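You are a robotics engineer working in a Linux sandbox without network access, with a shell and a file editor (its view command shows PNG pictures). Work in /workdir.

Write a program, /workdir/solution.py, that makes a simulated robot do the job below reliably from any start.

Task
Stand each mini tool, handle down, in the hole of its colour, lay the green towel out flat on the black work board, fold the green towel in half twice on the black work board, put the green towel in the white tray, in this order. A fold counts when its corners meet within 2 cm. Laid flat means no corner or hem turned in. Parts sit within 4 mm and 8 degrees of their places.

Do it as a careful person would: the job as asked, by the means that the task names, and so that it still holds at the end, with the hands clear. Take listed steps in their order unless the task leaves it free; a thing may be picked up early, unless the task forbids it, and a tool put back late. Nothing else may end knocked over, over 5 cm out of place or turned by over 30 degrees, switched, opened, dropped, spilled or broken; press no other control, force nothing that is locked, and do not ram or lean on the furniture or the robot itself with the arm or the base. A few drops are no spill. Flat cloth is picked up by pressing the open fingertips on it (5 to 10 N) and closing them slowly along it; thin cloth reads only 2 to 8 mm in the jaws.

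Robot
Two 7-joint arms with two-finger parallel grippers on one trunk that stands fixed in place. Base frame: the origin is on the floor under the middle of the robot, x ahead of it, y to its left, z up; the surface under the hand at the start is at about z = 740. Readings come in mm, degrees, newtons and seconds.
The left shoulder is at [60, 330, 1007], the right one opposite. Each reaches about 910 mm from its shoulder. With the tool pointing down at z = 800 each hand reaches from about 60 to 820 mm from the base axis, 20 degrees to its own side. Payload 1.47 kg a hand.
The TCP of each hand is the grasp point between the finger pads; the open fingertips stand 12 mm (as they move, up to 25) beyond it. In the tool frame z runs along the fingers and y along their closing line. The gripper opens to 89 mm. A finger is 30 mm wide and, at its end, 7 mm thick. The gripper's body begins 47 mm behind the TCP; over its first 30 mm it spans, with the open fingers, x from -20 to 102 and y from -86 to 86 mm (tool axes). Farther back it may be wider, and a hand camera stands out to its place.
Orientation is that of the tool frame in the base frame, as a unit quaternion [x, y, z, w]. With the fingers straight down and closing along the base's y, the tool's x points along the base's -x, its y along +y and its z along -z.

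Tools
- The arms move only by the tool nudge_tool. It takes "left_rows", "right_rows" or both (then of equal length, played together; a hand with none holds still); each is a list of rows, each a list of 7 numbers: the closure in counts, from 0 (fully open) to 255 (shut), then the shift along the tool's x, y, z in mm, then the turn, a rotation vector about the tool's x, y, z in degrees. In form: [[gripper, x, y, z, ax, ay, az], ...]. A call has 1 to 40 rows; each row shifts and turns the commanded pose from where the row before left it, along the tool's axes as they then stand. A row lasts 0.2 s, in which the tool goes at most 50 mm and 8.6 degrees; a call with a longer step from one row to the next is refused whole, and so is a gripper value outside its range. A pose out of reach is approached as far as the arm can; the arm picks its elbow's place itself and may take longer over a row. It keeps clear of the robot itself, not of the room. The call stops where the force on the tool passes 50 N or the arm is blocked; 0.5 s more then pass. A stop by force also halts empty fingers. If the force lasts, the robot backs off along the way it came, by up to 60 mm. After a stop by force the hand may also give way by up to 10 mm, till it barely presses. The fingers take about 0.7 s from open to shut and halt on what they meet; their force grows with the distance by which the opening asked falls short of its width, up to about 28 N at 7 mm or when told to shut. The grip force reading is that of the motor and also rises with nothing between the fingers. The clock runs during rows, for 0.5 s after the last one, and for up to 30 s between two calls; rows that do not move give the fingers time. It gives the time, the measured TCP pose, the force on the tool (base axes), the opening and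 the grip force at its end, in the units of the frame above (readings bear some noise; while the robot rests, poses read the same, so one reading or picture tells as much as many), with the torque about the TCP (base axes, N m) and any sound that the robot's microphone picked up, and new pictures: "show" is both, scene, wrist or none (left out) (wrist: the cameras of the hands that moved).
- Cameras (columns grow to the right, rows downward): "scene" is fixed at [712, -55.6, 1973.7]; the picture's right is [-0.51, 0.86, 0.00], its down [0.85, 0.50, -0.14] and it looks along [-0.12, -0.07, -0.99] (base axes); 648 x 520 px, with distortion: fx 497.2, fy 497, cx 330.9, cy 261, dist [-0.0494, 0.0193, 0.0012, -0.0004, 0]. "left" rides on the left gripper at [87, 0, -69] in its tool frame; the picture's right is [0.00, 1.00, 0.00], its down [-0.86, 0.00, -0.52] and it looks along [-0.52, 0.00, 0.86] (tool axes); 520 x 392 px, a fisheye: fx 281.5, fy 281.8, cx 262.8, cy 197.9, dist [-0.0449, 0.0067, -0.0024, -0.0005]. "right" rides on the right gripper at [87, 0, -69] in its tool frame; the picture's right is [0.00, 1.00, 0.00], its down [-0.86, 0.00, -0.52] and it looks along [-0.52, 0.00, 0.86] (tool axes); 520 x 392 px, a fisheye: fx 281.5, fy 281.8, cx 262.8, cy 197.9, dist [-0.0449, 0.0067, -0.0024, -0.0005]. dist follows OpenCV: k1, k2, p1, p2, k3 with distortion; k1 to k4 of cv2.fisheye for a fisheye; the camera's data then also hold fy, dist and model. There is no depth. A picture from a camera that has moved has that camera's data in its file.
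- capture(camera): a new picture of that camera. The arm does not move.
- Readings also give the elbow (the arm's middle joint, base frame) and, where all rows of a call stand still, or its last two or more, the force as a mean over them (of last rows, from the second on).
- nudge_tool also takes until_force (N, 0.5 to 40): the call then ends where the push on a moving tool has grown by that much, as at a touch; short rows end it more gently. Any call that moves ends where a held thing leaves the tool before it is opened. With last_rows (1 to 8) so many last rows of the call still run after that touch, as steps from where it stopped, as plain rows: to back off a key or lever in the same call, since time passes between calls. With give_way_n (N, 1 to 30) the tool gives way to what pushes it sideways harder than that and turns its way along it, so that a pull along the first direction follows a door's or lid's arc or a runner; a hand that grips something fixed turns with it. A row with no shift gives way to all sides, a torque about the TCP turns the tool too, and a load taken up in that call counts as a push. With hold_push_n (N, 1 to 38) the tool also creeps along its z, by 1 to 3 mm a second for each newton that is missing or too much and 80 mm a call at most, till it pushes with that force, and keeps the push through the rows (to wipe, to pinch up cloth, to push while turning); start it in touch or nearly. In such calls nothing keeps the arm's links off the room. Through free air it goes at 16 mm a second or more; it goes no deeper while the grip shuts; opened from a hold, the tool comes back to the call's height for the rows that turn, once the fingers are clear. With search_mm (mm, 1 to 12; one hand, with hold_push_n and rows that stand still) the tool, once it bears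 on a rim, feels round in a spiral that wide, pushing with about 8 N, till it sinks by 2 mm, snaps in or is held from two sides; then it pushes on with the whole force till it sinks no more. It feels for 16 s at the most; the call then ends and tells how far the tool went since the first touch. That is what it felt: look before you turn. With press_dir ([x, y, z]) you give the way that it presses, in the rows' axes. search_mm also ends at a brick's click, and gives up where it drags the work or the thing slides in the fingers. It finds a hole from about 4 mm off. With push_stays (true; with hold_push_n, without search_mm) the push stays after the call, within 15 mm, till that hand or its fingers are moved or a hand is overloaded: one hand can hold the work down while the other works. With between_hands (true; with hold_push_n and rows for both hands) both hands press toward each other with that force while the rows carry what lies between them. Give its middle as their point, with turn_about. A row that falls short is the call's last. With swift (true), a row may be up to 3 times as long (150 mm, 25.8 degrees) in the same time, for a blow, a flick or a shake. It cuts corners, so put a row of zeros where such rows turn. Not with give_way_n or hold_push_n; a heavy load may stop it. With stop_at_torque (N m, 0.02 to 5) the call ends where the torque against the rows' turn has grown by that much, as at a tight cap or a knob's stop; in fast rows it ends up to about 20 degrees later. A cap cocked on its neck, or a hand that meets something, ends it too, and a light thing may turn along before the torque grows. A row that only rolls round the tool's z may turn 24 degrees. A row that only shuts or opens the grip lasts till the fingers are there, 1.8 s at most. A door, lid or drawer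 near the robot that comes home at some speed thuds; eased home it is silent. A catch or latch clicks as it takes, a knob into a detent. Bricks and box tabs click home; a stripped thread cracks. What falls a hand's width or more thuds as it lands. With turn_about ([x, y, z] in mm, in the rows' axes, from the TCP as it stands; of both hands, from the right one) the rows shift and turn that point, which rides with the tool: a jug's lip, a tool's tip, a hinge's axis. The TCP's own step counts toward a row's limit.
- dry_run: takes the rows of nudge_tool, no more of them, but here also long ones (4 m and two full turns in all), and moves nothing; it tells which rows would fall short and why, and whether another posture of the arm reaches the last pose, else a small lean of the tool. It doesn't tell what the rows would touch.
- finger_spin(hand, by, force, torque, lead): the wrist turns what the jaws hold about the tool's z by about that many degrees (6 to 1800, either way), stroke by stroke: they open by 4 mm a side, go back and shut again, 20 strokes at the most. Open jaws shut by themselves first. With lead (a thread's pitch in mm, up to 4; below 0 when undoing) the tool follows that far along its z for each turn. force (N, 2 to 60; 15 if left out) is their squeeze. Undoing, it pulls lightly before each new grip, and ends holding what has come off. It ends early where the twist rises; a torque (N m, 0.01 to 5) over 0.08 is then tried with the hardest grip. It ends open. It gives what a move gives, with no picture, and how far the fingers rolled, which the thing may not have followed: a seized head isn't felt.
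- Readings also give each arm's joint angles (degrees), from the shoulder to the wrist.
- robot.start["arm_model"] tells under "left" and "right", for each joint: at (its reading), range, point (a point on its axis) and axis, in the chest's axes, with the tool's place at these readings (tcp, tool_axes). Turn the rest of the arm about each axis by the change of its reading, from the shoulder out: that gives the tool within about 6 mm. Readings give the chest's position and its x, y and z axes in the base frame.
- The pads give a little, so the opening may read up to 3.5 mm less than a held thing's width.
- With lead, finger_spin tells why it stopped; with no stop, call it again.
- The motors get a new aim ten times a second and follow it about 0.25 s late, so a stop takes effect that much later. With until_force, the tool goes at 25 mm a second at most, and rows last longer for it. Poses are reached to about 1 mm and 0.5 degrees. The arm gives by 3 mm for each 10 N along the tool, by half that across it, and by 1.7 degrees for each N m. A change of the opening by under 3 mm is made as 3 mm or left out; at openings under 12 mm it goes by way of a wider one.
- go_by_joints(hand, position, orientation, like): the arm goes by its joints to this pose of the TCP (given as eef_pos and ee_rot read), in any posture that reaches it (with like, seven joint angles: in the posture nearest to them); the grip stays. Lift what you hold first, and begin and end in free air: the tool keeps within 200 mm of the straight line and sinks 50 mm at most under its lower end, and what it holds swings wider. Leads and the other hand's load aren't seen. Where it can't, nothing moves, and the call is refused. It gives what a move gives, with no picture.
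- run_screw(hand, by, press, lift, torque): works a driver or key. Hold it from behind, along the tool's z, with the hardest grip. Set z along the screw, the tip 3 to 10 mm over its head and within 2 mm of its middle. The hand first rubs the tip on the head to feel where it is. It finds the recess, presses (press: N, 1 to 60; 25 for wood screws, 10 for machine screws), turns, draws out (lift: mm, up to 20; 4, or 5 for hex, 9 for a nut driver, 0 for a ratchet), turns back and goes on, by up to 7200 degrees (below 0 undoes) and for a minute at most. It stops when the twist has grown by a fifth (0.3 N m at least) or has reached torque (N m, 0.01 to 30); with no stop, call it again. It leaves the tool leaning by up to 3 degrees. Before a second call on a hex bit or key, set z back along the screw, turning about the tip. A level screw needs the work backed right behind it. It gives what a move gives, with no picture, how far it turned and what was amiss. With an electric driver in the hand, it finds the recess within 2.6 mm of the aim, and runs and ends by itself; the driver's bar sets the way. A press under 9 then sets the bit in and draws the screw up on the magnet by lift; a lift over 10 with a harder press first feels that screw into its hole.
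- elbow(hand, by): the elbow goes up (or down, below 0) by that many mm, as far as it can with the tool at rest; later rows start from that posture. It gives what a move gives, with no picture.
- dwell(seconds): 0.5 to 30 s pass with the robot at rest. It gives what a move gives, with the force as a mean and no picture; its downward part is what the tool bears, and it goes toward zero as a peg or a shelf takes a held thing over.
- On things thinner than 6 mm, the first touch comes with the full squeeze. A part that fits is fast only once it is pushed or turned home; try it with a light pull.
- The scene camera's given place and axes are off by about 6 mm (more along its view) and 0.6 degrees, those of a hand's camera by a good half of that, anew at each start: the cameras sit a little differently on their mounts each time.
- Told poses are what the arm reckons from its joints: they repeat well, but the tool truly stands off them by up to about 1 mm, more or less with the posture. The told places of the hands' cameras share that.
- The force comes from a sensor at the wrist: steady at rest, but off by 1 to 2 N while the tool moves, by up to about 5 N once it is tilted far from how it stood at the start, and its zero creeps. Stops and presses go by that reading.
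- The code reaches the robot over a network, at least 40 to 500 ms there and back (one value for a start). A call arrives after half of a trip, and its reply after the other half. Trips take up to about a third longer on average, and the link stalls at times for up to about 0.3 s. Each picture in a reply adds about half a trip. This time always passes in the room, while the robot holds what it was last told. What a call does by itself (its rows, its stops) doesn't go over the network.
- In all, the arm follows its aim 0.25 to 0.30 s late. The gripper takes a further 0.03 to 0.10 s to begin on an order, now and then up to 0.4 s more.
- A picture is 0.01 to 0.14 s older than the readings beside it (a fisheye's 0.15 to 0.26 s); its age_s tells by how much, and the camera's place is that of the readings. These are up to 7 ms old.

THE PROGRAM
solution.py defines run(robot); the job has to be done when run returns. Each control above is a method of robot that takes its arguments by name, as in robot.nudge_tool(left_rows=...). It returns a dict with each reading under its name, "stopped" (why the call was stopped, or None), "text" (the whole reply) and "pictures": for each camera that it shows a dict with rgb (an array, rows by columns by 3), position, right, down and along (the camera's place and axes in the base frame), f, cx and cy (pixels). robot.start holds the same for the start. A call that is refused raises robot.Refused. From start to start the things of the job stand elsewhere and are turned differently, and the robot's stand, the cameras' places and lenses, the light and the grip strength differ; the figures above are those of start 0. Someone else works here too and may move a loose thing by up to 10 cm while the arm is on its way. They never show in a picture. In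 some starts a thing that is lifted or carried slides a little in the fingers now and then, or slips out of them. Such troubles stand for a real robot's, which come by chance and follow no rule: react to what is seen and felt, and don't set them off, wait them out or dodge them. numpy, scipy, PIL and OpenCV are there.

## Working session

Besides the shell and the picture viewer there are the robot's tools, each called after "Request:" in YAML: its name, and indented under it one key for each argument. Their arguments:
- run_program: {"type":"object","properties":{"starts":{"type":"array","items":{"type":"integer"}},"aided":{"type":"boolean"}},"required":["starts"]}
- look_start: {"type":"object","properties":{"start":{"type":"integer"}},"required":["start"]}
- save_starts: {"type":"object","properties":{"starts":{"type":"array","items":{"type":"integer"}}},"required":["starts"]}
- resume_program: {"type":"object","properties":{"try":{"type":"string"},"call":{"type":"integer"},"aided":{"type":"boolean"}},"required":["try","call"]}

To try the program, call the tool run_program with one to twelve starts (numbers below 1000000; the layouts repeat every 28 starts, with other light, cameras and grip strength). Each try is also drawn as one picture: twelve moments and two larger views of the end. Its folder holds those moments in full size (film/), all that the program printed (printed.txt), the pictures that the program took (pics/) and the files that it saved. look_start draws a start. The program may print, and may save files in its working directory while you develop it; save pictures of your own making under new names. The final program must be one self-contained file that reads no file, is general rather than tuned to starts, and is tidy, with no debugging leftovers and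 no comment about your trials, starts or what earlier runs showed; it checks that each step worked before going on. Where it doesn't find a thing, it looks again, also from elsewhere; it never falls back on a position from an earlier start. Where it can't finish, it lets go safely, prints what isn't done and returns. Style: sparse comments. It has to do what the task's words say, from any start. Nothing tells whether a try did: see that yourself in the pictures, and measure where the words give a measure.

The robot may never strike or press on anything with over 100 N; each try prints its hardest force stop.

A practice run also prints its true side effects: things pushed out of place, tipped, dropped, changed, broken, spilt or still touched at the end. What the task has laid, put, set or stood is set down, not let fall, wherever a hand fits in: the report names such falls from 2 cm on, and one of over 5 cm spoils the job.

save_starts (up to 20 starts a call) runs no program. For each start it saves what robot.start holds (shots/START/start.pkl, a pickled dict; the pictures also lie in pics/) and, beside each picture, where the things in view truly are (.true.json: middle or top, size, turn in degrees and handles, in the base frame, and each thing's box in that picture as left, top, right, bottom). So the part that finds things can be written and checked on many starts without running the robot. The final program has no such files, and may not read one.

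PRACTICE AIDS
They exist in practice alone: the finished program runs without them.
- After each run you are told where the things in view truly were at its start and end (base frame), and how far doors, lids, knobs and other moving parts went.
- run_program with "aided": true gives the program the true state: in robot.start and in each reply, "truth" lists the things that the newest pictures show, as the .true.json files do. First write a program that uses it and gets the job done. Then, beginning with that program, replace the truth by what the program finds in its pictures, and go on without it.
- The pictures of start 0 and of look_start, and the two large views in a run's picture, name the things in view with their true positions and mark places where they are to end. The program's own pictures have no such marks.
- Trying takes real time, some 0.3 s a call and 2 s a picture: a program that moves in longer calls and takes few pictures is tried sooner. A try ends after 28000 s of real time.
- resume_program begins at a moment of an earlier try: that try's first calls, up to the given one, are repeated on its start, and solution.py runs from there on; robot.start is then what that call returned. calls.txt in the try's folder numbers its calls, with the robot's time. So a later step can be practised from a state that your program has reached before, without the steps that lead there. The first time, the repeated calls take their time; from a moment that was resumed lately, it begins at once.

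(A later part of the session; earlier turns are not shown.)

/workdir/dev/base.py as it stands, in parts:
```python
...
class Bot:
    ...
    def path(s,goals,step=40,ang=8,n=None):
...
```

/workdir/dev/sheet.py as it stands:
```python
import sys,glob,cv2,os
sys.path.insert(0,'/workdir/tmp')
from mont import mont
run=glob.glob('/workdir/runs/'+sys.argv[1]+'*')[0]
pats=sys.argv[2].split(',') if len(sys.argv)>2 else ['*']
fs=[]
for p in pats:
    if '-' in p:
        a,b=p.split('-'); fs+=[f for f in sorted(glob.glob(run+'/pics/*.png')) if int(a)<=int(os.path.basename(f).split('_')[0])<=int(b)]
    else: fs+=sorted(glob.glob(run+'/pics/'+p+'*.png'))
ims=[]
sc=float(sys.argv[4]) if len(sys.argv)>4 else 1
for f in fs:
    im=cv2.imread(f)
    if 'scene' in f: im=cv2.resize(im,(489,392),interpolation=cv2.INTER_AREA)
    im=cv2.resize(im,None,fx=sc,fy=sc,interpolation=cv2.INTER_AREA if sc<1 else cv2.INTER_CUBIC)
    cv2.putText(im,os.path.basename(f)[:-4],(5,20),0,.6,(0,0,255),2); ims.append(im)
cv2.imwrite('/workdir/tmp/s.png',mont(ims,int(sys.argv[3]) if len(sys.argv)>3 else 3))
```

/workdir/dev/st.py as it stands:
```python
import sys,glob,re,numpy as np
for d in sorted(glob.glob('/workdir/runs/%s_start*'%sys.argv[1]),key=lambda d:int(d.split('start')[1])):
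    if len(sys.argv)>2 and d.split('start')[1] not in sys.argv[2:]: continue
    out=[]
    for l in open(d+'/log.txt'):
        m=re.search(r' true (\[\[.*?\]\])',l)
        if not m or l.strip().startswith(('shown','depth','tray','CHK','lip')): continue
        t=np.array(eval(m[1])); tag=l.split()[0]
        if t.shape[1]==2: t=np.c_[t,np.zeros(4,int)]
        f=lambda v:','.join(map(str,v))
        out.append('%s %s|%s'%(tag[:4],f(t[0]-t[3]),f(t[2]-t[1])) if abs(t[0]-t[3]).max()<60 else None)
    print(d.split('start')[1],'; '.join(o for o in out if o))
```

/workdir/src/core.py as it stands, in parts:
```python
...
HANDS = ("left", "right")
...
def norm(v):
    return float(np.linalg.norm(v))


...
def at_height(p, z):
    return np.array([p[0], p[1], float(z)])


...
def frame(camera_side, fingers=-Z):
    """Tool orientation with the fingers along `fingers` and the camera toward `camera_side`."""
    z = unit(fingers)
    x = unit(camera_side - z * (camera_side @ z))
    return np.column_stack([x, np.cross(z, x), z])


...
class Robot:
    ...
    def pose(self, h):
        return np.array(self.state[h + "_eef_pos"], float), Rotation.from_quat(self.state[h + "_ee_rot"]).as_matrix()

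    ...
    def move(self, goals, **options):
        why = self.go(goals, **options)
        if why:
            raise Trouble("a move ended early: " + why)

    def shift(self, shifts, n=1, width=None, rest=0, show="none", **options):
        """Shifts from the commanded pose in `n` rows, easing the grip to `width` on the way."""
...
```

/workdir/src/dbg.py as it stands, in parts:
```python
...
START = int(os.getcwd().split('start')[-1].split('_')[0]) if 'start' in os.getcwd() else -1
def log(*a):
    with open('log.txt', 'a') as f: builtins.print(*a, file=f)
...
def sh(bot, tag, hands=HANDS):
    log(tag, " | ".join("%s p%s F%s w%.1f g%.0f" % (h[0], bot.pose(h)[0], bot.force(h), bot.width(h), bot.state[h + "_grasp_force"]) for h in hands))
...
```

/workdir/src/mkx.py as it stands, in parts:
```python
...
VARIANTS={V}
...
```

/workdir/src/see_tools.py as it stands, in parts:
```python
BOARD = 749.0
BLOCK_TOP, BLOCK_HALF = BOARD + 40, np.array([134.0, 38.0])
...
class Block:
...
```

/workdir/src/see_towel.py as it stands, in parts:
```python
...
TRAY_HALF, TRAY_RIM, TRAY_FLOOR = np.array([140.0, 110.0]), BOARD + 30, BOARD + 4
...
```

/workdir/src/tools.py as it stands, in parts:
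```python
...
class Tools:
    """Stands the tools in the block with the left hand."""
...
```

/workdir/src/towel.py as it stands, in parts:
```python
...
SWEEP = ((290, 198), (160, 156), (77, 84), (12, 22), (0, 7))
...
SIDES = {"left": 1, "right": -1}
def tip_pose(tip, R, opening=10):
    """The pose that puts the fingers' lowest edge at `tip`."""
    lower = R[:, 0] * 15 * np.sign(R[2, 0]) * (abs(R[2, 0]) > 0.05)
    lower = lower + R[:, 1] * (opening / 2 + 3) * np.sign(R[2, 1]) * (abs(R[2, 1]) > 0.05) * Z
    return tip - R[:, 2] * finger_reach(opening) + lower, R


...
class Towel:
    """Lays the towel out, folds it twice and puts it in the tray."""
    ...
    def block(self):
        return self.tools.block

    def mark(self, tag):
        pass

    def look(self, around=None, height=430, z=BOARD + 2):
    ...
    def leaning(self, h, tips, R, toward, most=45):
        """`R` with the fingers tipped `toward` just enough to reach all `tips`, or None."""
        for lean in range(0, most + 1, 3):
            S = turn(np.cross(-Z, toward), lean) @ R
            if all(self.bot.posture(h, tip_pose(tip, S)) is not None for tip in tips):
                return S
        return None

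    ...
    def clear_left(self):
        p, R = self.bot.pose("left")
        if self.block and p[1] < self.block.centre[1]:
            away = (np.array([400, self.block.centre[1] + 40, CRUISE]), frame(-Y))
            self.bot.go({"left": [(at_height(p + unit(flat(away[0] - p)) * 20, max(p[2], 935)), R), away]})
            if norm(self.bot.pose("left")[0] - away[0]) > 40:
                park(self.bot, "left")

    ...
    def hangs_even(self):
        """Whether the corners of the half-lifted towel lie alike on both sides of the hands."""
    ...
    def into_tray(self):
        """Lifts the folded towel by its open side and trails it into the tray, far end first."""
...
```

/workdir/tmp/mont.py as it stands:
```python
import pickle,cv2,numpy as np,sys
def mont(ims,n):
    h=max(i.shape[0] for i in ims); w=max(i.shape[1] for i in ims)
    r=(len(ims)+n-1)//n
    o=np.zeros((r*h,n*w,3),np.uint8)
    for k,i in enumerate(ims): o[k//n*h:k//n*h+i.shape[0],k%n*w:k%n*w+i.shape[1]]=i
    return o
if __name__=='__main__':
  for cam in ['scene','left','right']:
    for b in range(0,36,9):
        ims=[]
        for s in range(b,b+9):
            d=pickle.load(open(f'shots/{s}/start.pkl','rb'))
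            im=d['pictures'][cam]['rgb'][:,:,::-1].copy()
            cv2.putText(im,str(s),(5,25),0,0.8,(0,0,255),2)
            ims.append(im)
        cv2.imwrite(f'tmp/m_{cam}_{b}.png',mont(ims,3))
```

View /workdir/tmp/s.png

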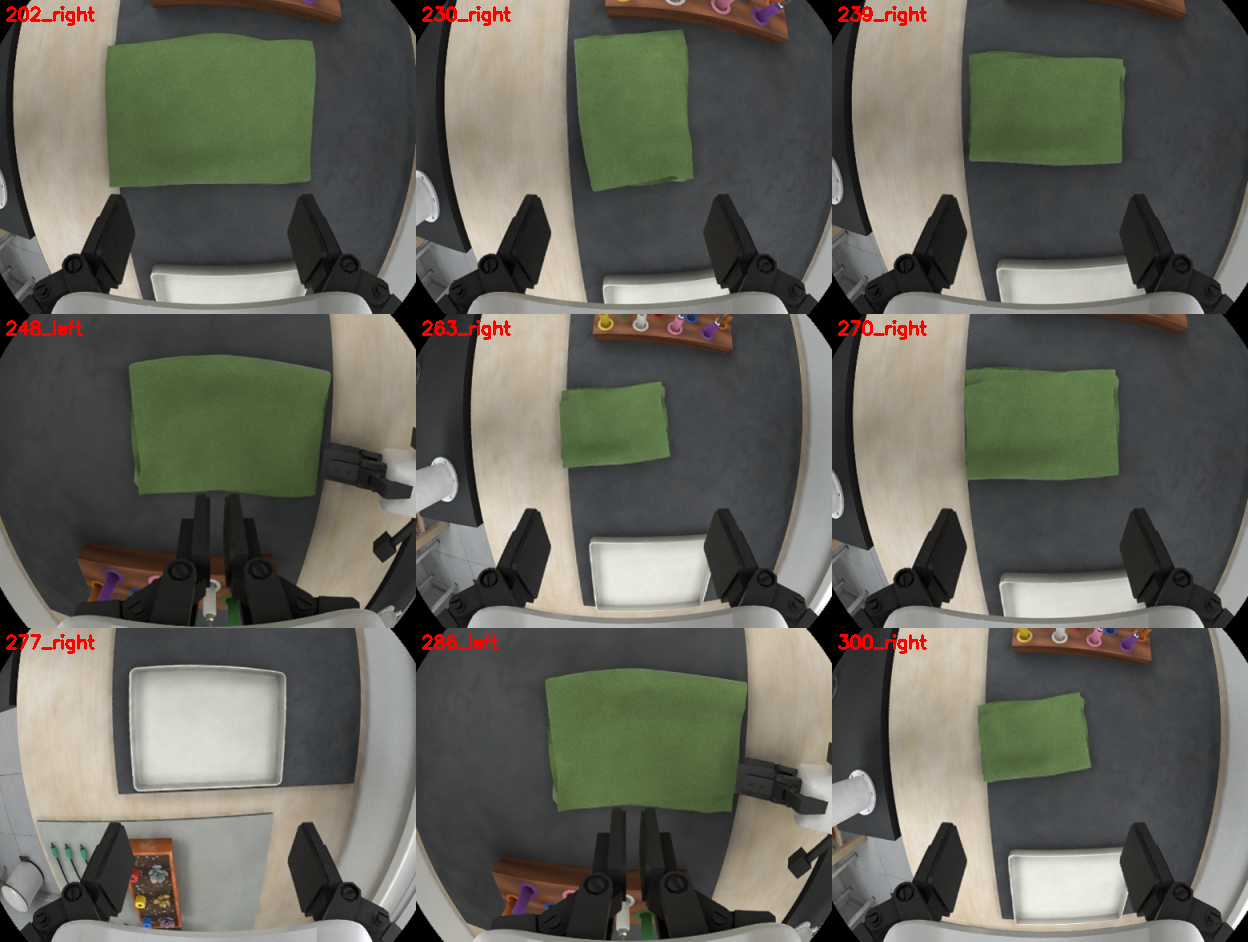

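```bash
cd /workdir/src; cat x19.py; echo ------; cat x20.py; cat xr.py; python3 ../dev/rep.py 049 | sed 's/MOVED[^;]*; //g' | cut -c1-420
```

```text
V = dict(adv=22, rel=40, dx=0, dy=-2, step=7, path=[(90, 95), (76, 50), (47, 22), (20, 9), (15, 9)], mid=0)
def run(robot):
    V.update(VARIANTS[START]); log(VARIANTS[START]); bot = Robot(robot); T = Towel(bot, None); T.board_edge = 444.0
    bot.asked = dict.fromkeys(HANDS, 0)
    far = dict(zip(HANDS, map(np.array, V['far']))); lead, other = HANDS
    v = unit(far["left"] - far["right"]); u, R = np.cross(v, Z), frame(-v)
    ends = {lead: far[lead] + v * V['dy'] + u * V['dx']}
    ends[other] = ends[lead] - v * norm(flat(bot.pose('left')[0] - bot.pose('right')[0]))
    leans = {h: T.leaning(h, [end + u * 11 + Z * 50], R, X) for h, end in ends.items()}
    c3 = tc()[3]
    for part in ([V['path'][:V['mid']], V['path'][V['mid']:]] if V['mid'] else [V['path']]):
        bot.move({h: [tip_pose(end - u * back + Z * up, R if up > 60 else leans[h]) for back, up in part] for h, end in ends.items()}, step=V['step'], look=True)
        log('  moved', (tc()[3] - c3)[:2], 'F', [bot.force(h).round(1).tolist() for h in HANDS])
    bot.shift(dict.fromkeys(HANDS, u * V['adv']), 4, width=V['rel'], rest=2)
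    bot.shift(dict.fromkeys(HANDS, Z * 70 - u * 8), 6, show='wrist')
    log('RES', gaps().split('fold2')[1], 'moved', (tc()[3] - c3)[:2])
------

V = dict(spr=1, spr1=0, push=24, po=50, b1=-1, pl=20, pr=15, over=13, inl=18, inr=30, gap=62, f=34, H=185, adv=22, rel=40, in3=50, tools=0, dx=0, dy=-2, step=7,
         tilt=52, tilt3=25, sp=[(0, 10), (12, 10)])
HIGH, FLAT = [(470, 110), (450, 185)], [(440, 90), (335, 25)]
TR = dict(A=(HIGH, [(149, 160), (130, 135), (110, 115)]),
          B=(HIGH, [(180, 150), (190, 112), (150, 116), (110, 112)]),
          C=(HIGH, [(149, 160), (130, 135), (120, 115), (160, 95), (110, 112)]),
          D=(FLAT, [(225, 85), (185, 112), (150, 120), (110, 112)]),
          E=(FLAT, [(215, 100), (160, 140), (135, 132), (110, 115)]),
          F=(FLAT, [(215, 80), (150, 100), (110, 98)]))
LAST = [(90, 95), (76, 50), (47, 22), (20, 9), (15, 9)]
def spans(bot, u, v):
    tip = at_height(bot.pose('left')[0], BOARD + 3); cam = bot.pictures['left']
    s = np.arange(-170, 70.); pts = tip + u * s[:, None, None] + v * (-75 + np.arange(-3., 4))[None, :, None]
    k = np.nonzero(np.median(cam.sample(pts, green(cam.rgb)), axis=1) > 1)[0]
    tip = at_height(bot.pose('right')[0], BOARD); o = find_towel(bot.pictures['right'], tip - u * 55, 130, BOARD + 3)
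    if o is None: return k[-1] - k[0], 0
    a, b = (o.points[np.argmax(o.points @ (u * e - v))] for e in (-1, 1))
    return k[-1] - k[0], (b - a) @ u
def second_fold(self):
    bot, R = self.bot, frame(-Y)
    self.insets = dict(left=V['inl'], right=V['inr'])
    insets = (self.insets["left"], min(self.seen.lengths.mean(), self.seen.widths.mean()) - self.insets["right"])
    spots = dict(zip(HANDS, self.to_edge(-90, insets, self.block.holes[:, 1].min() - V['gap'], V['over'], 2.5)))
    self.edge_pinch(spots, -Y, V['f'], 2)
    tips = {h: at_height(bot.pose(h)[0] + Y * SIDES[h] * V['spr'], BOARD) for h in HANDS}
    for n, name in enumerate(V['tr']):
        reset, mid = TR[name]; R = frame(-Y)
        if n: reset = [(540, 75)] + reset
        elif reset is FLAT: reset = [(440, 35)] + reset[1:]
        bot.move({h: [tip_pose(np.array([x, tip[1], BOARD + z]), R) for x, z in reset] for h, tip in tips.items()}, step=16, look=True)
        c3 = tc()[3]; msg = ''
        far = {h: np.array([c3[0] + 3, tip[1], BOARD]) for h, tip in tips.items()}
        for half, path in ((0, mid), (60, LAST)):
            if half: far = self.far_hem(far, half)
            v = unit(far["left"] - far["right"]); u, R = np.cross(v, Z), frame(-v)
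            ends = dict(left=far['left'] + v * V['dy'] + u * V['dx']); ends['right'] = ends['left'] - v * norm(tips["left"] - tips["right"])
            leans = {h: self.leaning(h, [end + u * 11 + Z * 50], R, X) for h, end in ends.items()}
            bot.move({h: [tip_pose(end - u * back + Z * up, R if up > 60 else leans[h]) for back, up in path] for h, end in ends.items()}, step=V['step'], look=True)
            msg += '%d,' % (tc()[3] - c3)[0]; c3 = tc()[3]
        log('TRIAL', name, 'mv' + msg, 'B%d/%d' % spans(bot, u, v), 'z%.0f/%.0f' % tuple(bot.force(h)[2] for h in HANDS))
    bot.shift(dict.fromkeys(HANDS, u * V['adv']), 4, width=V['rel'], rest=2)
    bot.shift(dict.fromkeys(HANDS, Z * 70 - u * 8), 6)
    bot.shift({"right": Z * 30 - Y * 90}, 2)
    self.clear_left()
    self.look((ends["left"] + ends["right"]) / 2 - u * 75, 300, BOARD + 4)
    log('GAP2', gaps().split('fold2')[1], self.seen.lengths.round(), self.seen.widths.round())
def run(robot):
    V.update(VARIANTS[START]); log(VARIANTS[START])
    bot = Robot(robot); tools = Tools(bot); T = Towel(bot, tools)
    attempt(tools.survey, 3)
    for _ in range(3):
        if not T.free(): break
        attempt(tools.survey, 3)
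    attempt(T.lay_out, 2, T.let_go)
    attempt(T.first_fold, 3, lambda: (T.let_go(), T.look(), T.spread()))
    second_fold(T)

def run(robot):
    bot = Robot(robot)
    log(bot.joints('left'), bot.joints('right'), bot.pose('left')[0], bot.pose('right')[0], bot.state['left_elbow'], bot.state['right_elbow'])
    log(bot.arms['left'].limits.tolist())
    s = 0; span = 256; ends = {}
    for h, sg in zip(HANDS, (1, -1)):
        p = np.array([652, -145 + s + sg * span / 2, 750.]); R0 = frame(-sg * Y)
        ends[h] = [(p + Z * 225 - X * 256, R0)]
    r = bot.go(ends, step=22)
    log(r, bot.state['text'])
302 in3:50,tools:1,s:0; r2.4/2.4; CHK -6 -2; CHK 2 -1; F1 [9,-4] [4,-4] [211 208] [299 306]; PRINT Trying again: the towel didn't slide along; c2.9/2.9; r2.4/2.9; B163 T0 z3/1; F2 16 3,11 4,4 -7,0 L149 141/212 209; rdy 15 ; lip -0.9 -2.1; c7.9/4.3; up[0,-2,]; room[23,26,]; END 22 -14,7 -11,9 3,-2 L194 197/145 140 t567
303 in3:38,tools:1,s:0; PRINT Trying again: the grasp missed; PRINT Trying again: the grasp missed; r2.4/2.4; CHK 5 -8; CHK -2 -8; F1 [1,-9] [6,-9] [192 207] [307 312]; c2.8/2.8; r2.8/2.8; B156 T1 z4/2; F2 22 4,5 9,-12 0,-17 L152 136/213 227; rdy 22 ; lip -0.1 -2.3; c8.4/4.4; up[0,2,]; room[18,15,]; END 22 -4,5 13,10 17,-1 L222 209/150 136 t550
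304 in3:50,tools:0,s:50; r2.8/2.8!g7; CHK -5 1; CHK 1 -0; F1 [10,-2] [3,-2] [213 212] [300 307]; c2.8/2.8; r2.8/2.8; B161 T2 z4/1; F2 14 2,9 0,4 -10,3 L152 146/215 212; rdy 14 ; lip 1.1 -1.8; c7.2/5.6!g3; up[-2,0,]; room[22,28,]; END 16 -10,1 -1,0 0,-11 L213 211/147 144 t285
305 in3:38,tools:0,s:50; r2.4/2.4; CHK -7 -0; CHK -0 1; F1 [9,-4] [5,-4] [213 214] [300 307]; c7.5/2.7; r2.4/2.7; B157 T-0 z1/3; F2 14 3,8 1,5 -9,1 L153 146/213 211; rdy 14 ; lip 0.9 -1.8; c7.5/4.5; up[-4,0,]; room[7,20,]; END 14 -10,3 -6,1 -3,-9 L208 211/148 147 t264
306 in3:50,tools:1,s:-100; stopped: stopped in row 3 (left hand): it sank and bears again, or is held from two sides; the comm; r2.3/2.3; CHK -3 -11; CHK 0 -8; F1 [12,-9] [5,-8] [211 203] [306 296]; PRINT Trying again: the towel didn't slide along; c2.7/2.7; r2.3/2.3; B158 T0 z2/0; F2 16 2,14 2,11 -9,3 L150 141/215 210; rdy 15 ; lip 0.4 -1.9; c7.6/4.4; up[0,0,]; room[25,29,]; END 15 -10,2 -6,3 -1,-10 L209 208/147 145
307 in3:38,tools:1,s:50; r2.4/2.4; CHK -5 -6; CHK 2 -4; F1 [0,-12] [6,-12] [191 205] [309 311]; c3.6/2.7!g8; r3.3/2.4!g6; B162 T-1 z2/1; F2 19 8,4 7,-8 -3,-12 L156 141/214 219; rdy 19 ; lip -0.9 -3.4; c8.4/4.5; up[0,0,]; room[23,13,]; END 21 -5,8 2,6 11,-4 L201 211/153 128 t526
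308 in3:50,tools:0,s:0; r2.3/2.3; CHK -6 -2; CHK 1 -0; F1 [6,-5] [3,-6] [210 210] [300 307]; c3.7/2.8!g9; r2.8/2.8!g7; B150 T1 z2/2; B152 T0 z1/1; B154 T0 z1/1; F2 14 5,6 -1,5 -9,3 L153 145/214 208; rdy 15 ; lip -0.3 -2.2; c8.1/4.4; up[0,2,]; room[24,27,]; END 13 -3,4 4,2 6,-6 L210 208/148 139 t363
309 in3:38,tools:0,s:0; r2.5/2.5; CHK -1 -1; CHK 6 -0; F1 [7,-4] [4,-4] [209 213] [300 308]; c2.8/2.8; r2.5/2.8; B158 T0 z4/1; F2 14 5,8 5,5 -8,2 L153 145/213 210; rdy 15 ; lip -0.9 -2.0; c8.4/4.5; up[0,0,]; room[21,25,]; END 16 -7,4 -1,4 1,-10 L208 208/149 145 t269
310 in3:50,tools:1,s:0; r2.4/2.4; CHK -3 -1; CHK 6 1; F1 [5,-5] [4,-6] [206 211] [300 304]; c3.2/2.7!g12; r2.7/2.7!g11; B157 T1 z3/2; F2 15 6,5 2,1 -8,-1 L153 142/212 209; rdy 14 ; lip 0.2 -1.8; c7.3/4.3; up[0,0,]; room[22,25,]; END 14 -3,5 4,4 5,-7 L210 208/147 136 t512
311 in3:38,tools:1,s:-50; r2.3/2.3; CHK -8 -0; CHK 1 -0; F1 [8,-6] [5,-6] [210 214] [301 304]; c2.7/2.7; r2.3/2.7; B164 T0 z3/2; F2 12 5,8 6,5 -5,1 L154 144/214 210; rdy 14 ; lip 0.3 -2.1; c7.6/4.4; up[0,2,]; room[15,23,]; END 16 -10,4 -5,5 -1,-9 L208 210/149 147 t602
312 in3:50,tools:0,s:0; r2.3/2.3; CHK -4 -1; CHK 2 -1; F1 [11,-3] [5,-3] [212 213] [301 309]; c3.3/4.0!g8; r2.6/3.3!g7; B161 T0 z3/0; F2 16 4,11 -1,9 -11,7 L151 149/215 211; rdy 16 ; lip 0.8 -1.8; c7.6/4.3; up[0,0,]; room[28,27,]; END 18 -8,5 -8,0 -9,-12 L184 210/148 147 t294
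313 in3:38,tools:0,s:100; r2.4/2.4; CHK -5 -1; CHK 3 1; F1 [9,-4] [4,-3] [211 213] [302 305]; c2.7/2.7; r2.4/2.7; B157 T1 z4/2; F2 17 4,10 2,5 -11,3 L150 146/215 213; rdy 18 ; lip 1.1 -1.9; c8.4/4.5; up[-2,2,]; room[10,16,]; END 17 -14,1 -9,0 -6,-14 L212 209/146 145 t294
```

```bash
cd /workdir/src; cat > x22.py <<'E'

V = dict()
def run(robot):
    V.update(VARIANTS[START]); log(VARIANTS[START])
    bot = Robot(robot); tools = Tools(bot); T = Towel(bot, tools); s = V['s']
    tools.block = Block(np.array([640., 93 + s, BLOCK_TOP]), np.eye(3), {})
    T.board_edge, T.tray = 445.0, (np.array([625., -460 + s, TRAY_RIM]), X)
    T.lane = min(T.block.holes[:, 1].min() - 217, T.tray[0][1] + 330)
    T.look(np.array([550., T.lane, BOARD]), 300)
    T.into_tray()
E
echo '{"322":{}}' > v.json; python3 mkx.py v.json core.py dbg.py see_tools.py tools.py dbg_tools.py see_towel.py towel.py dbg_towel.py x22.py
```

```text
built [322]
```

Request:
resume_program:
  try: "runs/050_start322"
  call: 186
  aided: true

```text
start 322: the program ran to its end; ended at 650 s after 29 calls; force stops 0; side effects: none; picture: runs/051_start322/film.png
truly, at the start (base frame, mm): mini trowel middle [485.0, 130.0, 756.0], turned 179.0 degrees; mini dibber middle [529.0, 134.0, 756.0], turned 179.0 degrees; mini rake middle [573.0, 132.0, 758.0], turned 179.0 degrees; mini brush middle [617.0, 136.0, 756.0], turned 178.0 degrees; mini spade middle [661.0, 134.0, 756.0], turned 179.0 degrees; mini lifter middle [705.0, 133.0, 756.0], turned 179.0 degrees; mini tamper middle [749.0, 138.0, 756.0], turned 179.0 degrees; mini pick middle [793.0, 132.0, 756.0], turned 180.0 degrees; green towel middle [643.0, -218.0, 750.0], its own corners [[398.0, -120.0, 741.0], [470.0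, -411.0, 752.0], [880.0, -309.0, 750.0], [804.0, -22.0, 750.0]], 100% lying open; black work board top [725.0, -235.0, 749.0], turned -90.0 degrees; tray top [625.0, -560.0, 753.0], turned -90.0 degrees; white tray middle [625.0, -560.0, 764.0], turned -90.0 degrees; black work board middle [725.0, -235.0, 744.0], turned -90.0 degrees; tool block middle [638.0, -10.0, 770.0], turned -2.0 degrees
truly, at the end (base frame, mm): mini trowel middle [621.0, 7.0, 827.0], turned -82.0 degrees; mini dibber middle [525.0, -20.0, 823.0], turned -82.0 degrees; mini rake middle [685.0, 7.0, 825.0], turned -81.0 degrees; mini brush middle [749.0, 2.0, 821.0], turned -79.0 degrees; mini spade middle [558.0, 10.0, 823.0], turned -83.0 degrees; mini lifter middle [717.0, -28.0, 824.0], turned -82.0 degrees; mini tamper middle [588.0, -24.0, 819.0], turned -85.0 degrees; mini pick middle [653.0, -26.0, 825.0], turned -94.0 degrees; green towel middle [534.0, -206.0, 753.0], its own corners [[425.0, -142.0, 741.0], [427.0, -141.0, 750.0], [428.0, -162.0, 752.0], [445.0, -137.0, 750.0]], 27% lying open; black work board top [725.0, -235.0, 749.0], turned -90.0 degrees; tray top [625.0, -560.0, 753.0], turned -90.0 degrees; tool block middle [637.0, -10.0, 769.0], turned -2.0 degrees; black work board middle [725.0, -235.0, 744.0], turned -90.0 degrees
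truly, parts that move: light switch rocker turns from -7 (shut) to 7 (open) degrees: 7 at the start, 7 to 7 on the way, 7 at the end
```

```bash
cd /workdir; cut -c1-330 runs/051_start322/log.txt; python3 dev/sheet.py 051 '*' 3 0.8
```

```text
{'s': -100}
  look t 578.6 centre [ 541.3 -172.5] yaw 6.0 [147.9 142.1] [213.2 210.6] area 0.247 true [[606, -59], [607, -65], [590, -69], [611, -84]] err [ -62.2 -103.3]
  look t 599.1 centre [ 564.5 -201.5] yaw -0.8 [212. 214.] [148. 146.] area 0.250 true [[457, -126], [463, -126], [465, -143], [483, -123]] err [ 97.5 -72. ]
  overhang [-3.3] edge 446.3 t 599.1 true [[457, -126, 750], [463, -126, 752], [465, -143, 755], [483, -123, 750]]
  ready  MAX 27 rel [[-26, -3, 0], [-20, -3, 2], [-18, -20, 5]] t 599.1 true [[457, -126, 750], [463, -126, 752], [465, -143, 755], [483, -123, 750]]
  tray [ 625. -558.] 0 true [625.0, -560.0, 764.0] edge 446.27102845792666
  lip -1.3 -2.2 t 617.9 true [[457, -126, 750], [463, -126, 752], [465, -143, 755], [483, -123, 750]]
  shown [np.float64(0.01020408163265306)] t 624.1 true [[457, -126, 750], [463, -126, 752], [465, -143, 755], [483, -123, 750]]
  pushed t 631.1 true [[423, -142, 758], [427, -142, 759], [429, -161, 764], [445, -137, 750]]
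  closed l p[400.3  32.4 990.2] F[-0.3  0.3 -0.1] w7.3 g0 | r p[ 448.2 -175.5  785.6] F[-0.5 -0.4 -0.3] w3.5 g28
  shut t 643.6 true [[444, -143, 785], [448, -142, 790], [445, -162, 789], [446, -137, 750]]
Traceback (most recent call last):
  File "solution.py", line 1489, in run
    try: _run(robot)
         ~~~~^^^^^^^
  File "solution.py", line 1484, in run
    T.into_tray()
    ~~~~~~~~~~~^^
  File "solution.py", line 356, in g
    r = f(self, *a, **k)
  File "solution.py", line 1378, in into_tray
    self.scoop(spot)
    ~~~~~~~~~~^^^^^^
  File "solution.py", line 1362, in scoop
    raise Trouble("the grip doesn't hold all four layers")
<run_path>.Trouble: the grip doesn't hold all four layers

PRINT CRASH
```

```bash
cd /workdir; ls runs/050_start322/pics | grep png | tr '\n' ' ' | cut -c700-1500; python3 dev/sheet.py 050_start322 150-195 4 0.75
```

```text
g 136_left.png 137_left.png 139_left.png 140_left.png 145_left.png 149_left.png 151_right.png 152_right.png 155_left.png 155_right.png 162_right.png 165_left.png 165_right.png 172_right.png 175_left.png 175_right.png 181_left.png 181_right.png 189_right.png 195_right.png 202_right.png 205_left.png 205_right.png 214_left.png 214_right.png 215_left.png 215_right.png 218_left.png 218_right.png 219_left.png 219_right.png 221_left.png 221_right.png 222_left.png 222_right.png 230_right.png 239_right.png 240_right.png 248_left.png 263_right.png 270_right.png 276_right.png 277_right.png 286_left.png 300_right.png 307_right.png 308_right.png 316_left.png 331_right.png 338_right.png 339_right.png 347_left.png 363_right.png 364_left.png 
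```

View /workdir/tmp/s.png

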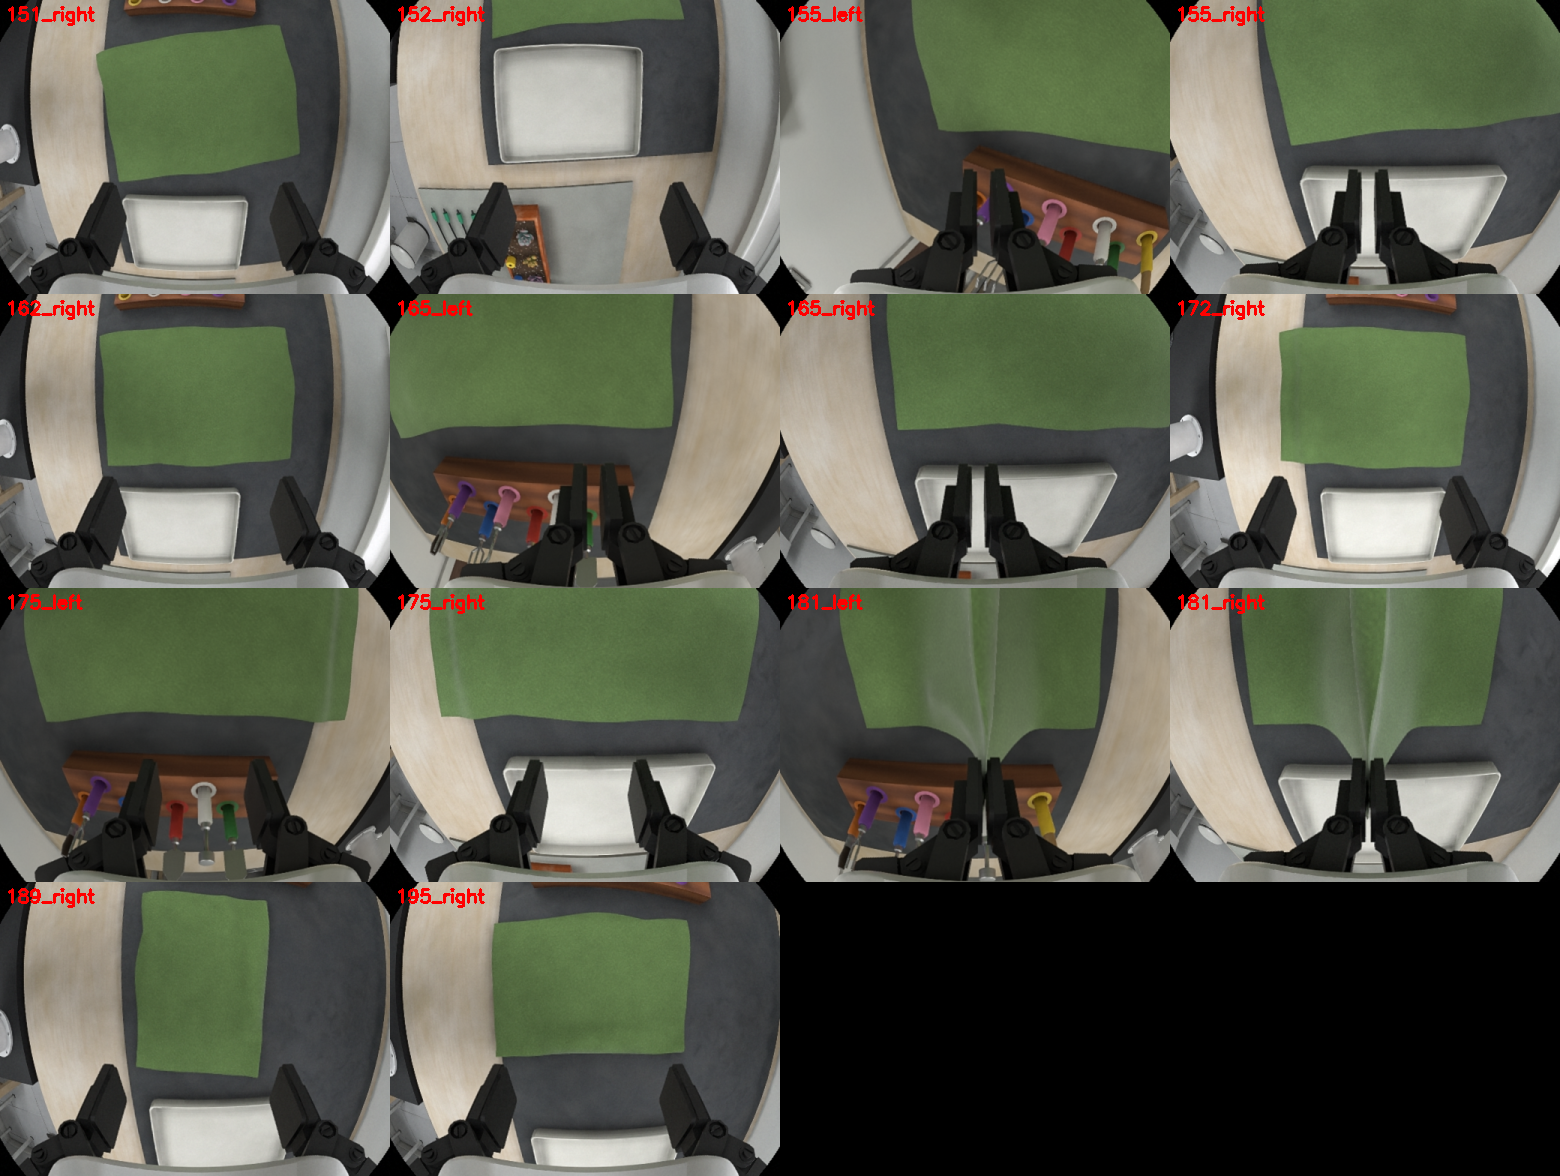

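```bash
cd /workdir; cat runs/050_start322/pics/181_left.json | cut -c1-600; echo; sed -n '124,150p' runs/050_start322/calls.txt | tr '\n' ';'; tail -1 runs/050_start322/calls.txt; grep -h "OFF\|CHK\|GAP1" runs/049_start30[2-7]/log.txt | cut -c1-70
```

```text
{"position": [590.1, -207.7, 945.8], "right": [-0.9999, 0.0116, 0.0026], "down": [0.0112, 0.855, 0.5185], "along": [0.0038, 0.5185, -0.8551], "f": 281.5, "cx": 262.8, "cy": 197.9, "fy": 281.8, "dist": [-0.0449, 0.0067, -0.0024, -0.0005], "model": "fisheye", "age_s": 0.227}

124 379.4 s nudge_tool;125 382.4 s nudge_tool;126 385.2 s nudge_tool;127 388.5 s nudge_tool;128 390.5 s nudge_tool;129 392.6 s nudge_tool;130 394.4 s nudge_tool;131 396.4 s nudge_tool;132 399.2 s nudge_tool;133 400.7 s nudge_tool;134 402.8 s nudge_tool;135 405.6 s nudge_tool;136 407.9 s nudge_tool;137 410.2 s nudge_tool;138 412.3 s nudge_tool;139 414.3 s nudge_tool;140 416.7 s nudge_tool;141 426.0 s nudge_tool;142 427.5 s nudge_tool;143 430.0 s nudge_tool;144 432.6 s nudge_tool;145 436.1 s nudge_tool;146 442.0 s nudge_tool;147 443.4 s nudge_tool;148 445.4 s nudge_tool;149 448.4 s nudge_tool;150 451.0 s nudge_tool;313 880.0 s nudge_tool
  OFF ['-1.0', '2.7'] My ['0.24', '-0.02']
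  CHK -6 -2 t 350.1 true [[526, 0, 750], [544, -299, 752], [814, -287,
  CHK 2 -1 t 350.1 true [[526, 0, 750], [544, -299, 752], [814, -287, 
GAP1 fold1 [9, -4] [4, -4]  [211. 208.] [299. 306.]
  OFF ['1.7', '-1.6'] My ['0.06', '0.03']
  CHK 5 -8 t 352.8 true [[546, 21, 750], [538, -279, 752], [802, -288,
  CHK -2 -8 t 352.8 true [[546, 21, 750], [538, -279, 752], [802, -288
GAP1 fold1 [1, -9] [6, -9]  [192. 207.] [307. 312.]
  OFF ['1.0', '-1.0'] My ['0.12', '0.10']
  CHK -5 1 t 118.4 true [[535, 55, 750], [542, -243, 753], [809, -242,
  CHK 1 -0 t 118.4 true [[535, 55, 750], [542, -243, 753], [809, -242,
GAP1 fold1 [10, -2] [3, -2]  [213. 212.] [300. 307.]
  OFF ['0.0', '-0.8'] My ['0.13', '0.12']
  CHK -7 -0 t 89.5 true [[529, 58, 750], [537, -242, 752], [805, -239,
  CHK -0 1 t 89.5 true [[529, 58, 750], [537, -242, 752], [805, -239, 
GAP1 fold1 [9, -4] [5, -4]  [213. 214.] [300. 307.]
  OFF ['-0.0', '-2.2'] My ['0.18', '0.07']
  CHK -3 -11 t 318.3 true [[463, -87, 750], [459, -388, 752], [736, -3
  CHK 0 -8 t 318.3 true [[463, -87, 750], [459, -388, 752], [736, -396
GAP1 fold1 [12, -9] [5, -8]  [211. 203.] [306. 296.]
  OFF ['-0.4', '-0.8'] My ['0.12', '0.10']
  CHK -5 -6 t 347.8 true [[531, 63, 750], [542, -237, 752], [812, -232
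  CHK 2 -4 t 347.8 true [[531, 63, 750], [542, -237, 752], [812, -232,
GAP1 fold1 [0, -12] [6, -12]  [191. 205.] [309. 311.]
```

```bash
cd /workdir/src; cat > x23.py <<'E'

V = dict()
def run(robot):
    V.update(VARIANTS[START]); log(VARIANTS[START])
    bot = Robot(robot); tools = Tools(bot); T = Towel(bot, tools); s = V['s']
    bot.asked = dict.fromkeys(HANDS, 0)
    tools.block = Block(np.array([640., 93 + s, BLOCK_TOP]), np.eye(3), {})
    T.board_edge, T.tray = 445.0, (np.array([625., -460 + s, TRAY_RIM]), X)
    T.lane = min(T.block.holes[:, 1].min() - 217, T.tray[0][1] + 330)
    sh(bot, 'start'); bot.look('left'); bot.look('right'); T.hangs_even()
    spots = {h: (at_height(bot.pose(h)[0], BOARD + 2), bot.pose(h)[1]) for h in HANDS}
    bot.move({h: [tip_pose(tip + Z * 205 - X * 70, R)] for h, (tip, R) in spots.items()}, step=20, look=True); T.mark('high')
    span, paths = norm(spots["left"][0] - spots["right"][0]), {}
    for h in HANDS:
        end, R = np.array([T.board_edge + 210, T.lane - 5 + SIDES[h] * span / 2, BOARD + 1]), frame(-SIDES[h] * Y)
        S = T.leaning(h, [end + X * 22 + Z * 90], R, X)
        paths[h] = [tip_pose(end - X * back + Z * up, S if back < 200 else R) for back, up in SWEEP]
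    bot.move({h: path[:1] + path[:1] * 3 for h, path in paths.items()}, step=22, look=True); T.mark('back')
    bot.move({h: path[1:] + path[-1:] * 3 for h, path in paths.items()}, step=18, look=True)
    T.mark('laid')
    bot.shift(dict.fromkeys(HANDS, X * 8), 2, width=32)
    bot.move({h: [(bot.pose(h)[0] + shift, bot.pose(h)[1]) for shift in ([22, 0, 10], [14, 0, 60])] for h in HANDS}, step=18)
    T.clear_left()
    T.look(np.array([T.board_edge + 125, T.lane, BOARD]), 330)
E
echo '{"322":{}}' > v.json; python3 mkx.py v.json core.py dbg.py see_tools.py tools.py dbg_tools.py see_towel.py towel.py dbg_towel.py x23.py
```

```text
built [322]
```

Request:
resume_program:
  try: "runs/050_start322"
  call: 143
  aided: true

```text
start 322: the program ran to its end; ended at 455 s after 9 calls; force stops 0; side effects: none; picture: runs/052_start322/film.png
truly, at the start (base frame, mm): mini trowel middle [485.0, 130.0, 756.0], turned 179.0 degrees; mini dibber middle [529.0, 134.0, 756.0], turned 179.0 degrees; mini rake middle [573.0, 132.0, 758.0], turned 179.0 degrees; mini brush middle [617.0, 136.0, 756.0], turned 178.0 degrees; mini spade middle [661.0, 134.0, 756.0], turned 179.0 degrees; mini lifter middle [705.0, 133.0, 756.0], turned 179.0 degrees; mini tamper middle [749.0, 138.0, 756.0], turned 179.0 degrees; mini pick middle [793.0, 132.0, 756.0], turned 180.0 degrees; green towel middle [643.0, -218.0, 750.0], its own corners [[398.0, -120.0, 741.0], [470.0, -411.0, 752.0], [880.0, -309.0, 750.0], [804.0, -22.0, 750.0]], 100% lying open; black work board top [725.0, -235.0, 749.0], turned -90.0 degrees; tray top [625.0, -560.0, 753.0], turned -90.0 degrees; white tray middle [625.0, -560.0, 764.0], turned -90.0 degrees; black work board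 middle [725.0, -235.0, 744.0], turned -90.0 degrees; tool block middle [638.0, -10.0, 770.0], turned -2.0 degrees
truly, at the end (base frame, mm): mini trowel middle [621.0, 7.0, 827.0], turned -82.0 degrees; mini dibber middle [525.0, -20.0, 823.0], turned -82.0 degrees; mini rake middle [685.0, 7.0, 825.0], turned -81.0 degrees; mini brush middle [749.0, 2.0, 821.0], turned -79.0 degrees; mini spade middle [558.0, 10.0, 823.0], turned -83.0 degrees; mini lifter middle [717.0, -28.0, 824.0], turned -82.0 degrees; mini tamper middle [588.0, -24.0, 819.0], turned -85.0 degrees; mini pick middle [653.0, -26.0, 825.0], turned -94.0 degrees; green towel middle [574.0, -240.0, 751.0], its own corners [[478.0, -80.0, 750.0], [462.0, -379.0, 754.0], [466.0, -381.0, 750.0], [492.0, -83.0, 750.0]], 53% lying open; black work board top [725.0, -235.0, 749.0], turned -90.0 degrees; tray top [625.0, -560.0, 753.0], turned -90.0 degrees; black work board middle [725.0, -235.0, 744.0], turned -90.0 degrees; tool block middle [637.0, -10.0, 769.0], turned -2.0 degrees; white tray middle [625.0, -560.0, 764.0], turned -90.0 degrees
truly, parts that move: light switch rocker turns from -7 (shut) to 7 (open) degrees: 7 at the start, 7 to 7 on the way, 7 at the end
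```

```bash
cd /workdir; cut -c1-250 runs/052_start322/log.txt; python3 dev/sheet.py 052 '*' 4 0.7
```

```text
{'s': -100}
start l p[ 592.  -119.9  876.2] F[-0.4  0.  -0.3] w2.4 g28 | r p[ 592.5 -381.2  876.1] F[-0.4  0.2  0.1] w2.4 g28
  CHK -14 -2 t 430.0 true [[456, -95, 750], [459, -395, 752], [726, -397, 750], [724, -98, 750]]
  CHK -1 -1 t 430.0 true [[456, -95, 750], [459, -395, 752], [726, -397, 750], [724, -98, 750]]
  high t 434.3 true [[524, -94, 763], [516, -392, 763], [525, -397, 763], [528, -99, 768]]
  back t 438.7 true [[367, -88, 755], [366, -387, 755], [375, -391, 755], [374, -93, 760]]
  laid t 445.5 true [[479, -80, 750], [462, -379, 754], [466, -381, 750], [493, -83, 750]]
  look t 454.8 centre [ 575.2 -238.3] yaw -3.9 [204.5 212.1] [297.6 306.1] area 0.491 true [[478, -80], [462, -379], [466, -381], [492, -83]] err [100.7  -7.5]
```

```bash
cd /workdir; python3 dev/st.py 049 | cut -c1-520
```

```text
302 laid -9,4,1|4,-4,-3; look -9,4,0|4,-4,0; look 4,9,0|-4,-4,0; over 4,9,1|-4,-4,-3; look 4,9,0|-4,-3,0; over 4,9,1|-4,-3,-3; look 4,9,0|-2,-3,0; over 4,9,1|-2,-3,-7; look 3,9,0|-3,-4,0; over 3,9,1|-3,-4,-2; look 4,8,0|-2,-3,0; look 4,8,0|-2,-3,0; look 4,9,0|-2,-4,0; over 4,9,1|-2,-4,-11; look 4,8,0|-4,-4,0; over 4,8,1|-4,-4,-5; shut 4,9,1|-1,-4,-1; up 4,9,1|-1,-5,-1; far 1,10,1|-1,-4,-1; laid 4,8,0|-1,-4,-4; look 3,11,0|-11,-4,0; look -10,3,0|4,-12,0; over -10,3,1|4,-12,1; read -10,3,1|4,-12,1; push -12,4,7|5,-12
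303 laid -4,7,2|6,-7,-4; look -1,9,0|6,-9,0; look 9,1,0|-8,-6,0; over 9,1,1|-8,-6,-3; look 9,2,0|-9,-6,0; over 9,2,1|-9,-6,-3; shut 8,2,1|-1,-4,-3; up 8,2,1|-1,-4,-3; far 4,5,2|-1,-5,-3; laid 4,5,2|-1,-4,-5; look 4,5,0|-9,-5,0; look -5,4,0|5,-9,0; over -5,4,2|5,-9,1; look -5,4,0|4,-9,0; over -5,4,2|4,-9,2; read -5,4,2|4,-9,2; push -6,4,6|4,-9,1; shut -5,5,5|4,-10,-2; up 0,4,6|2,-10,-5; look -4,5,0|4,-11,0; room -4,5,2|4,-11,3
304 laid -10,2,1|2,-2,-5; look -10,2,0|3,-2,0; look 1,9,0|-2,-3,0; over 1,9,1|-2,-3,-5; shut 2,10,1|-1,-3,-1; up 1,10,1|-1,-2,-1; far 1,9,1|-1,-2,-1; laid 3,9,1|-1,-1,-4; look 2,9,0|-10,-1,0; look -10,2,0|1,-10,0; over -10,2,1|1,-10,2; read -10,2,1|1,-10,2; push -9,3,7|2,-10,5; shut -9,2,12|2,-11,1; up 4,3,13|2,-10,0; look -10,1,0|1,-11,0; room -10,1,0|1,-11,1
305 laid -8,4,1|5,-4,-4; look -9,4,0|5,-4,0; look 3,9,0|-3,-5,0; over 3,9,1|-3,-5,-4; look 3,8,0|-3,-5,0; over 3,8,1|-3,-5,-4; shut 3,8,1|-1,-5,-1; up 3,8,1|-1,-4,0; far 2,8,1|-1,-5,-1; laid 3,7,1|-1,-4,-3; look 3,8,0|-10,-4,0; look -8,3,0|4,-10,0; over -8,3,1|4,-10,2; read -8,3,1|4,-10,2; push -10,3,3|3,-10,1; shut -11,4,9|4,-9,-1; up -2,4,13|1,-10,-4; look -10,3,0|3,-10,0; room -10,3,1|3,-10,2
306 laid -13,11,1|12,-9,-3; look -12,9,0|5,-8,0; look 8,12,0|-8,-5,0; over 8,12,1|-8,-5,-3; look 8,12,0|-8,-4,0; over 8,12,1|-8,-4,-5; look 8,12,0|-6,-5,0; over 8,12,1|-6,-5,-6; look 8,12,0|-7,-5,0; look 8,12,0|-7,-5,0; look 9,13,0|-6,-5,0; over 9,13,1|-6,-5,-11; look 7,12,0|-6,-5,0; over 7,12,1|-6,-5,-4; look 7,12,0|-7,-5,0; over 7,12,1|-7,-5,-1; look 7,13,0|-5,-1,0; over 7,13,1|-5,-1,-7; look 7,12,0|-6,-2,0; over 7,12,1|-6,-2,-7; shut 7,13,1|-1,-5,0; up 7,12,1|-1,-5,0; far 3,13,0|-1,-6,0; laid 4,13,0|-1,-5,-2; lo
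307 laid -1,12,1|6,-12,-3; look 0,12,0|6,-12,0; look 12,1,0|-12,-6,0; over 12,1,1|-12,-6,-3; look 12,1,0|-12,-6,0; over 12,1,1|-12,-6,-3; shut 12,1,1|-1,-4,-6; up 11,1,1|-1,-4,-6; far 8,4,2|-1,-4,-6; laid 8,4,1|-2,-3,-7; look 8,4,0|-10,-4,0; look -4,8,0|4,-10,0; over -4,8,1|4,-10,2; read -4,8,1|4,-10,2; push -5,9,6|4,-11,0; shut -6,8,6|4,-11,-1; up -1,9,9|1,-11,-4; look -5,8,0|9,-10,0; room -5,8,1|9,-10,6
308 laid -6,6,2|4,-6,-4; look -6,5,0|3,-6,0; look 5,7,0|-6,-4,0; over 5,7,2|-6,-4,-4; look 5,6,0|-6,-4,0; over 5,6,2|-6,-4,-3; shut 5,6,2|-1,-3,-2; up 5,6,2|-1,-3,-1; far 4,6,1|-1,-3,-2; laid 5,6,1|-1,-2,-4; far 4,6,1|-1,-2,-4; laid 5,6,1|-1,-2,-5; far 5,6,1|-1,-2,-4; laid 5,6,1|-1,-2,-4; look 5,6,0|-8,-2,0; look -6,5,0|2,-8,0; over -6,5,1|2,-8,2; read -6,5,1|2,-8,2; push -7,6,7|3,-8,1; shut -3,6,8|2,-8,1; up 2,6,7|3,-8,-1; look -3,4,0|2,-8,0; room -3,4,2|2,-8,1
309 laid -7,4,1|4,-4,-4; look -7,4,0|4,-4,0; look 3,7,0|-3,-5,0; over 3,7,1|-3,-5,-4; look 3,7,0|-3,-4,0; over 3,7,1|-3,-4,-4; shut 4,7,1|-1,-4,-2; up 4,7,1|-1,-4,-2; far 3,7,1|0,-4,-2; laid 4,8,1|-1,-3,-5; look 5,8,0|-13,-3,0; look -9,5,0|2,-13,0; over -9,5,1|2,-13,2; read -9,5,1|2,-13,2; push -10,4,4|3,-13,3; shut -8,4,8|2,-13,0; up -1,4,11|1,-14,-2; look -7,4,0|2,-14,0; room -7,4,1|2,-14,2
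310 laid -5,5,2|4,-5,-4; look -5,5,0|4,-6,0; look 5,5,0|-6,-4,0; over 5,5,2|-6,-4,-4; look 5,5,0|-5,-4,0; over 5,5,2|-5,-4,-4; shut 5,5,2|-1,-3,-1; up 5,4,2|-1,-4,0; far 5,4,2|-1,-3,0; laid 5,5,1|-1,-3,-4; look 6,5,0|-10,-2,0; look -4,5,0|2,-9,0; over -4,5,1|2,-9,2; read -4,5,1|2,-9,2; push -5,9,11|3,-10,2; shut -1,9,7|1,-11,2; up 4,9,5|2,-10,0; look -3,5,0|1,-11,0; room -3,5,1|1,-11,1
311 laid -13,4,0|5,-2,-4; look -8,6,0|5,-6,0; look 6,9,0|-5,-5,0; over 6,9,1|-5,-5,-4; look 5,8,0|-6,-5,0; over 5,8,1|-6,-5,-4; shut 6,8,1|-1,-6,-1; up 6,8,1|-1,-6,-2; far 5,9,1|-1,-5,-1; laid 6,7,0|-1,-6,-4; look 5,8,0|-11,-4,0; look -8,5,0|5,-12,0; over -8,5,1|5,-12,2; read -8,5,1|5,-12,2; push -11,6,2|3,-12,2; shut -10,5,9|4,-13,-2; up -1,5,12|2,-13,-3; look -10,4,0|4,-14,0; room -10,4,1|4,-14,2
312 laid -11,3,1|4,-3,-4; look -11,3,0|5,-3,0; look 2,11,0|-2,-5,0; over 2,11,1|-2,-5,-4; look 2,10,0|-2,-5,0; over 2,10,1|-2,-5,-4; shut 2,11,1|-1,-2,-2; up 2,10,1|-1,-2,-2; far 2,11,1|-1,-2,-2; laid 4,11,1|-1,-2,-5; look 4,11,0|-10,-2,0; look -10,4,0|3,-11,0; over -10,4,1|3,-11,2; read -10,4,1|3,-11,2; push -11,4,7|4,-10,3; shut -9,4,12|3,-11,0; up 2,5,14|1,-11,-1; look -8,5,0|-1,-12,0; room -8,5,0|-1,-12,4
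313 laid -9,4,1|4,-3,-4; look -9,4,0|4,-3,0; look 4,8,0|-3,-5,0; over 4,8,1|-3,-5,-4; look 4,9,0|-3,-5,0; over 4,9,1|-3,-5,-5; shut 4,8,1|0,-3,-2; up 4,8,1|-1,-3,-2; far 2,10,1|-1,-2,-3; laid 3,10,0|-1,-3,-5; look 4,10,0|-13,-2,0; look -11,3,0|3,-13,0; over -11,3,1|3,-13,4; read -11,3,1|3,-13,4; push -13,4,4|2,-13,4; shut -15,4,10|4,-13,1; up -4,4,16|3,-12,-2; look -14,1,0|3,-14,0; room -14,1,0|3,-14,2
```

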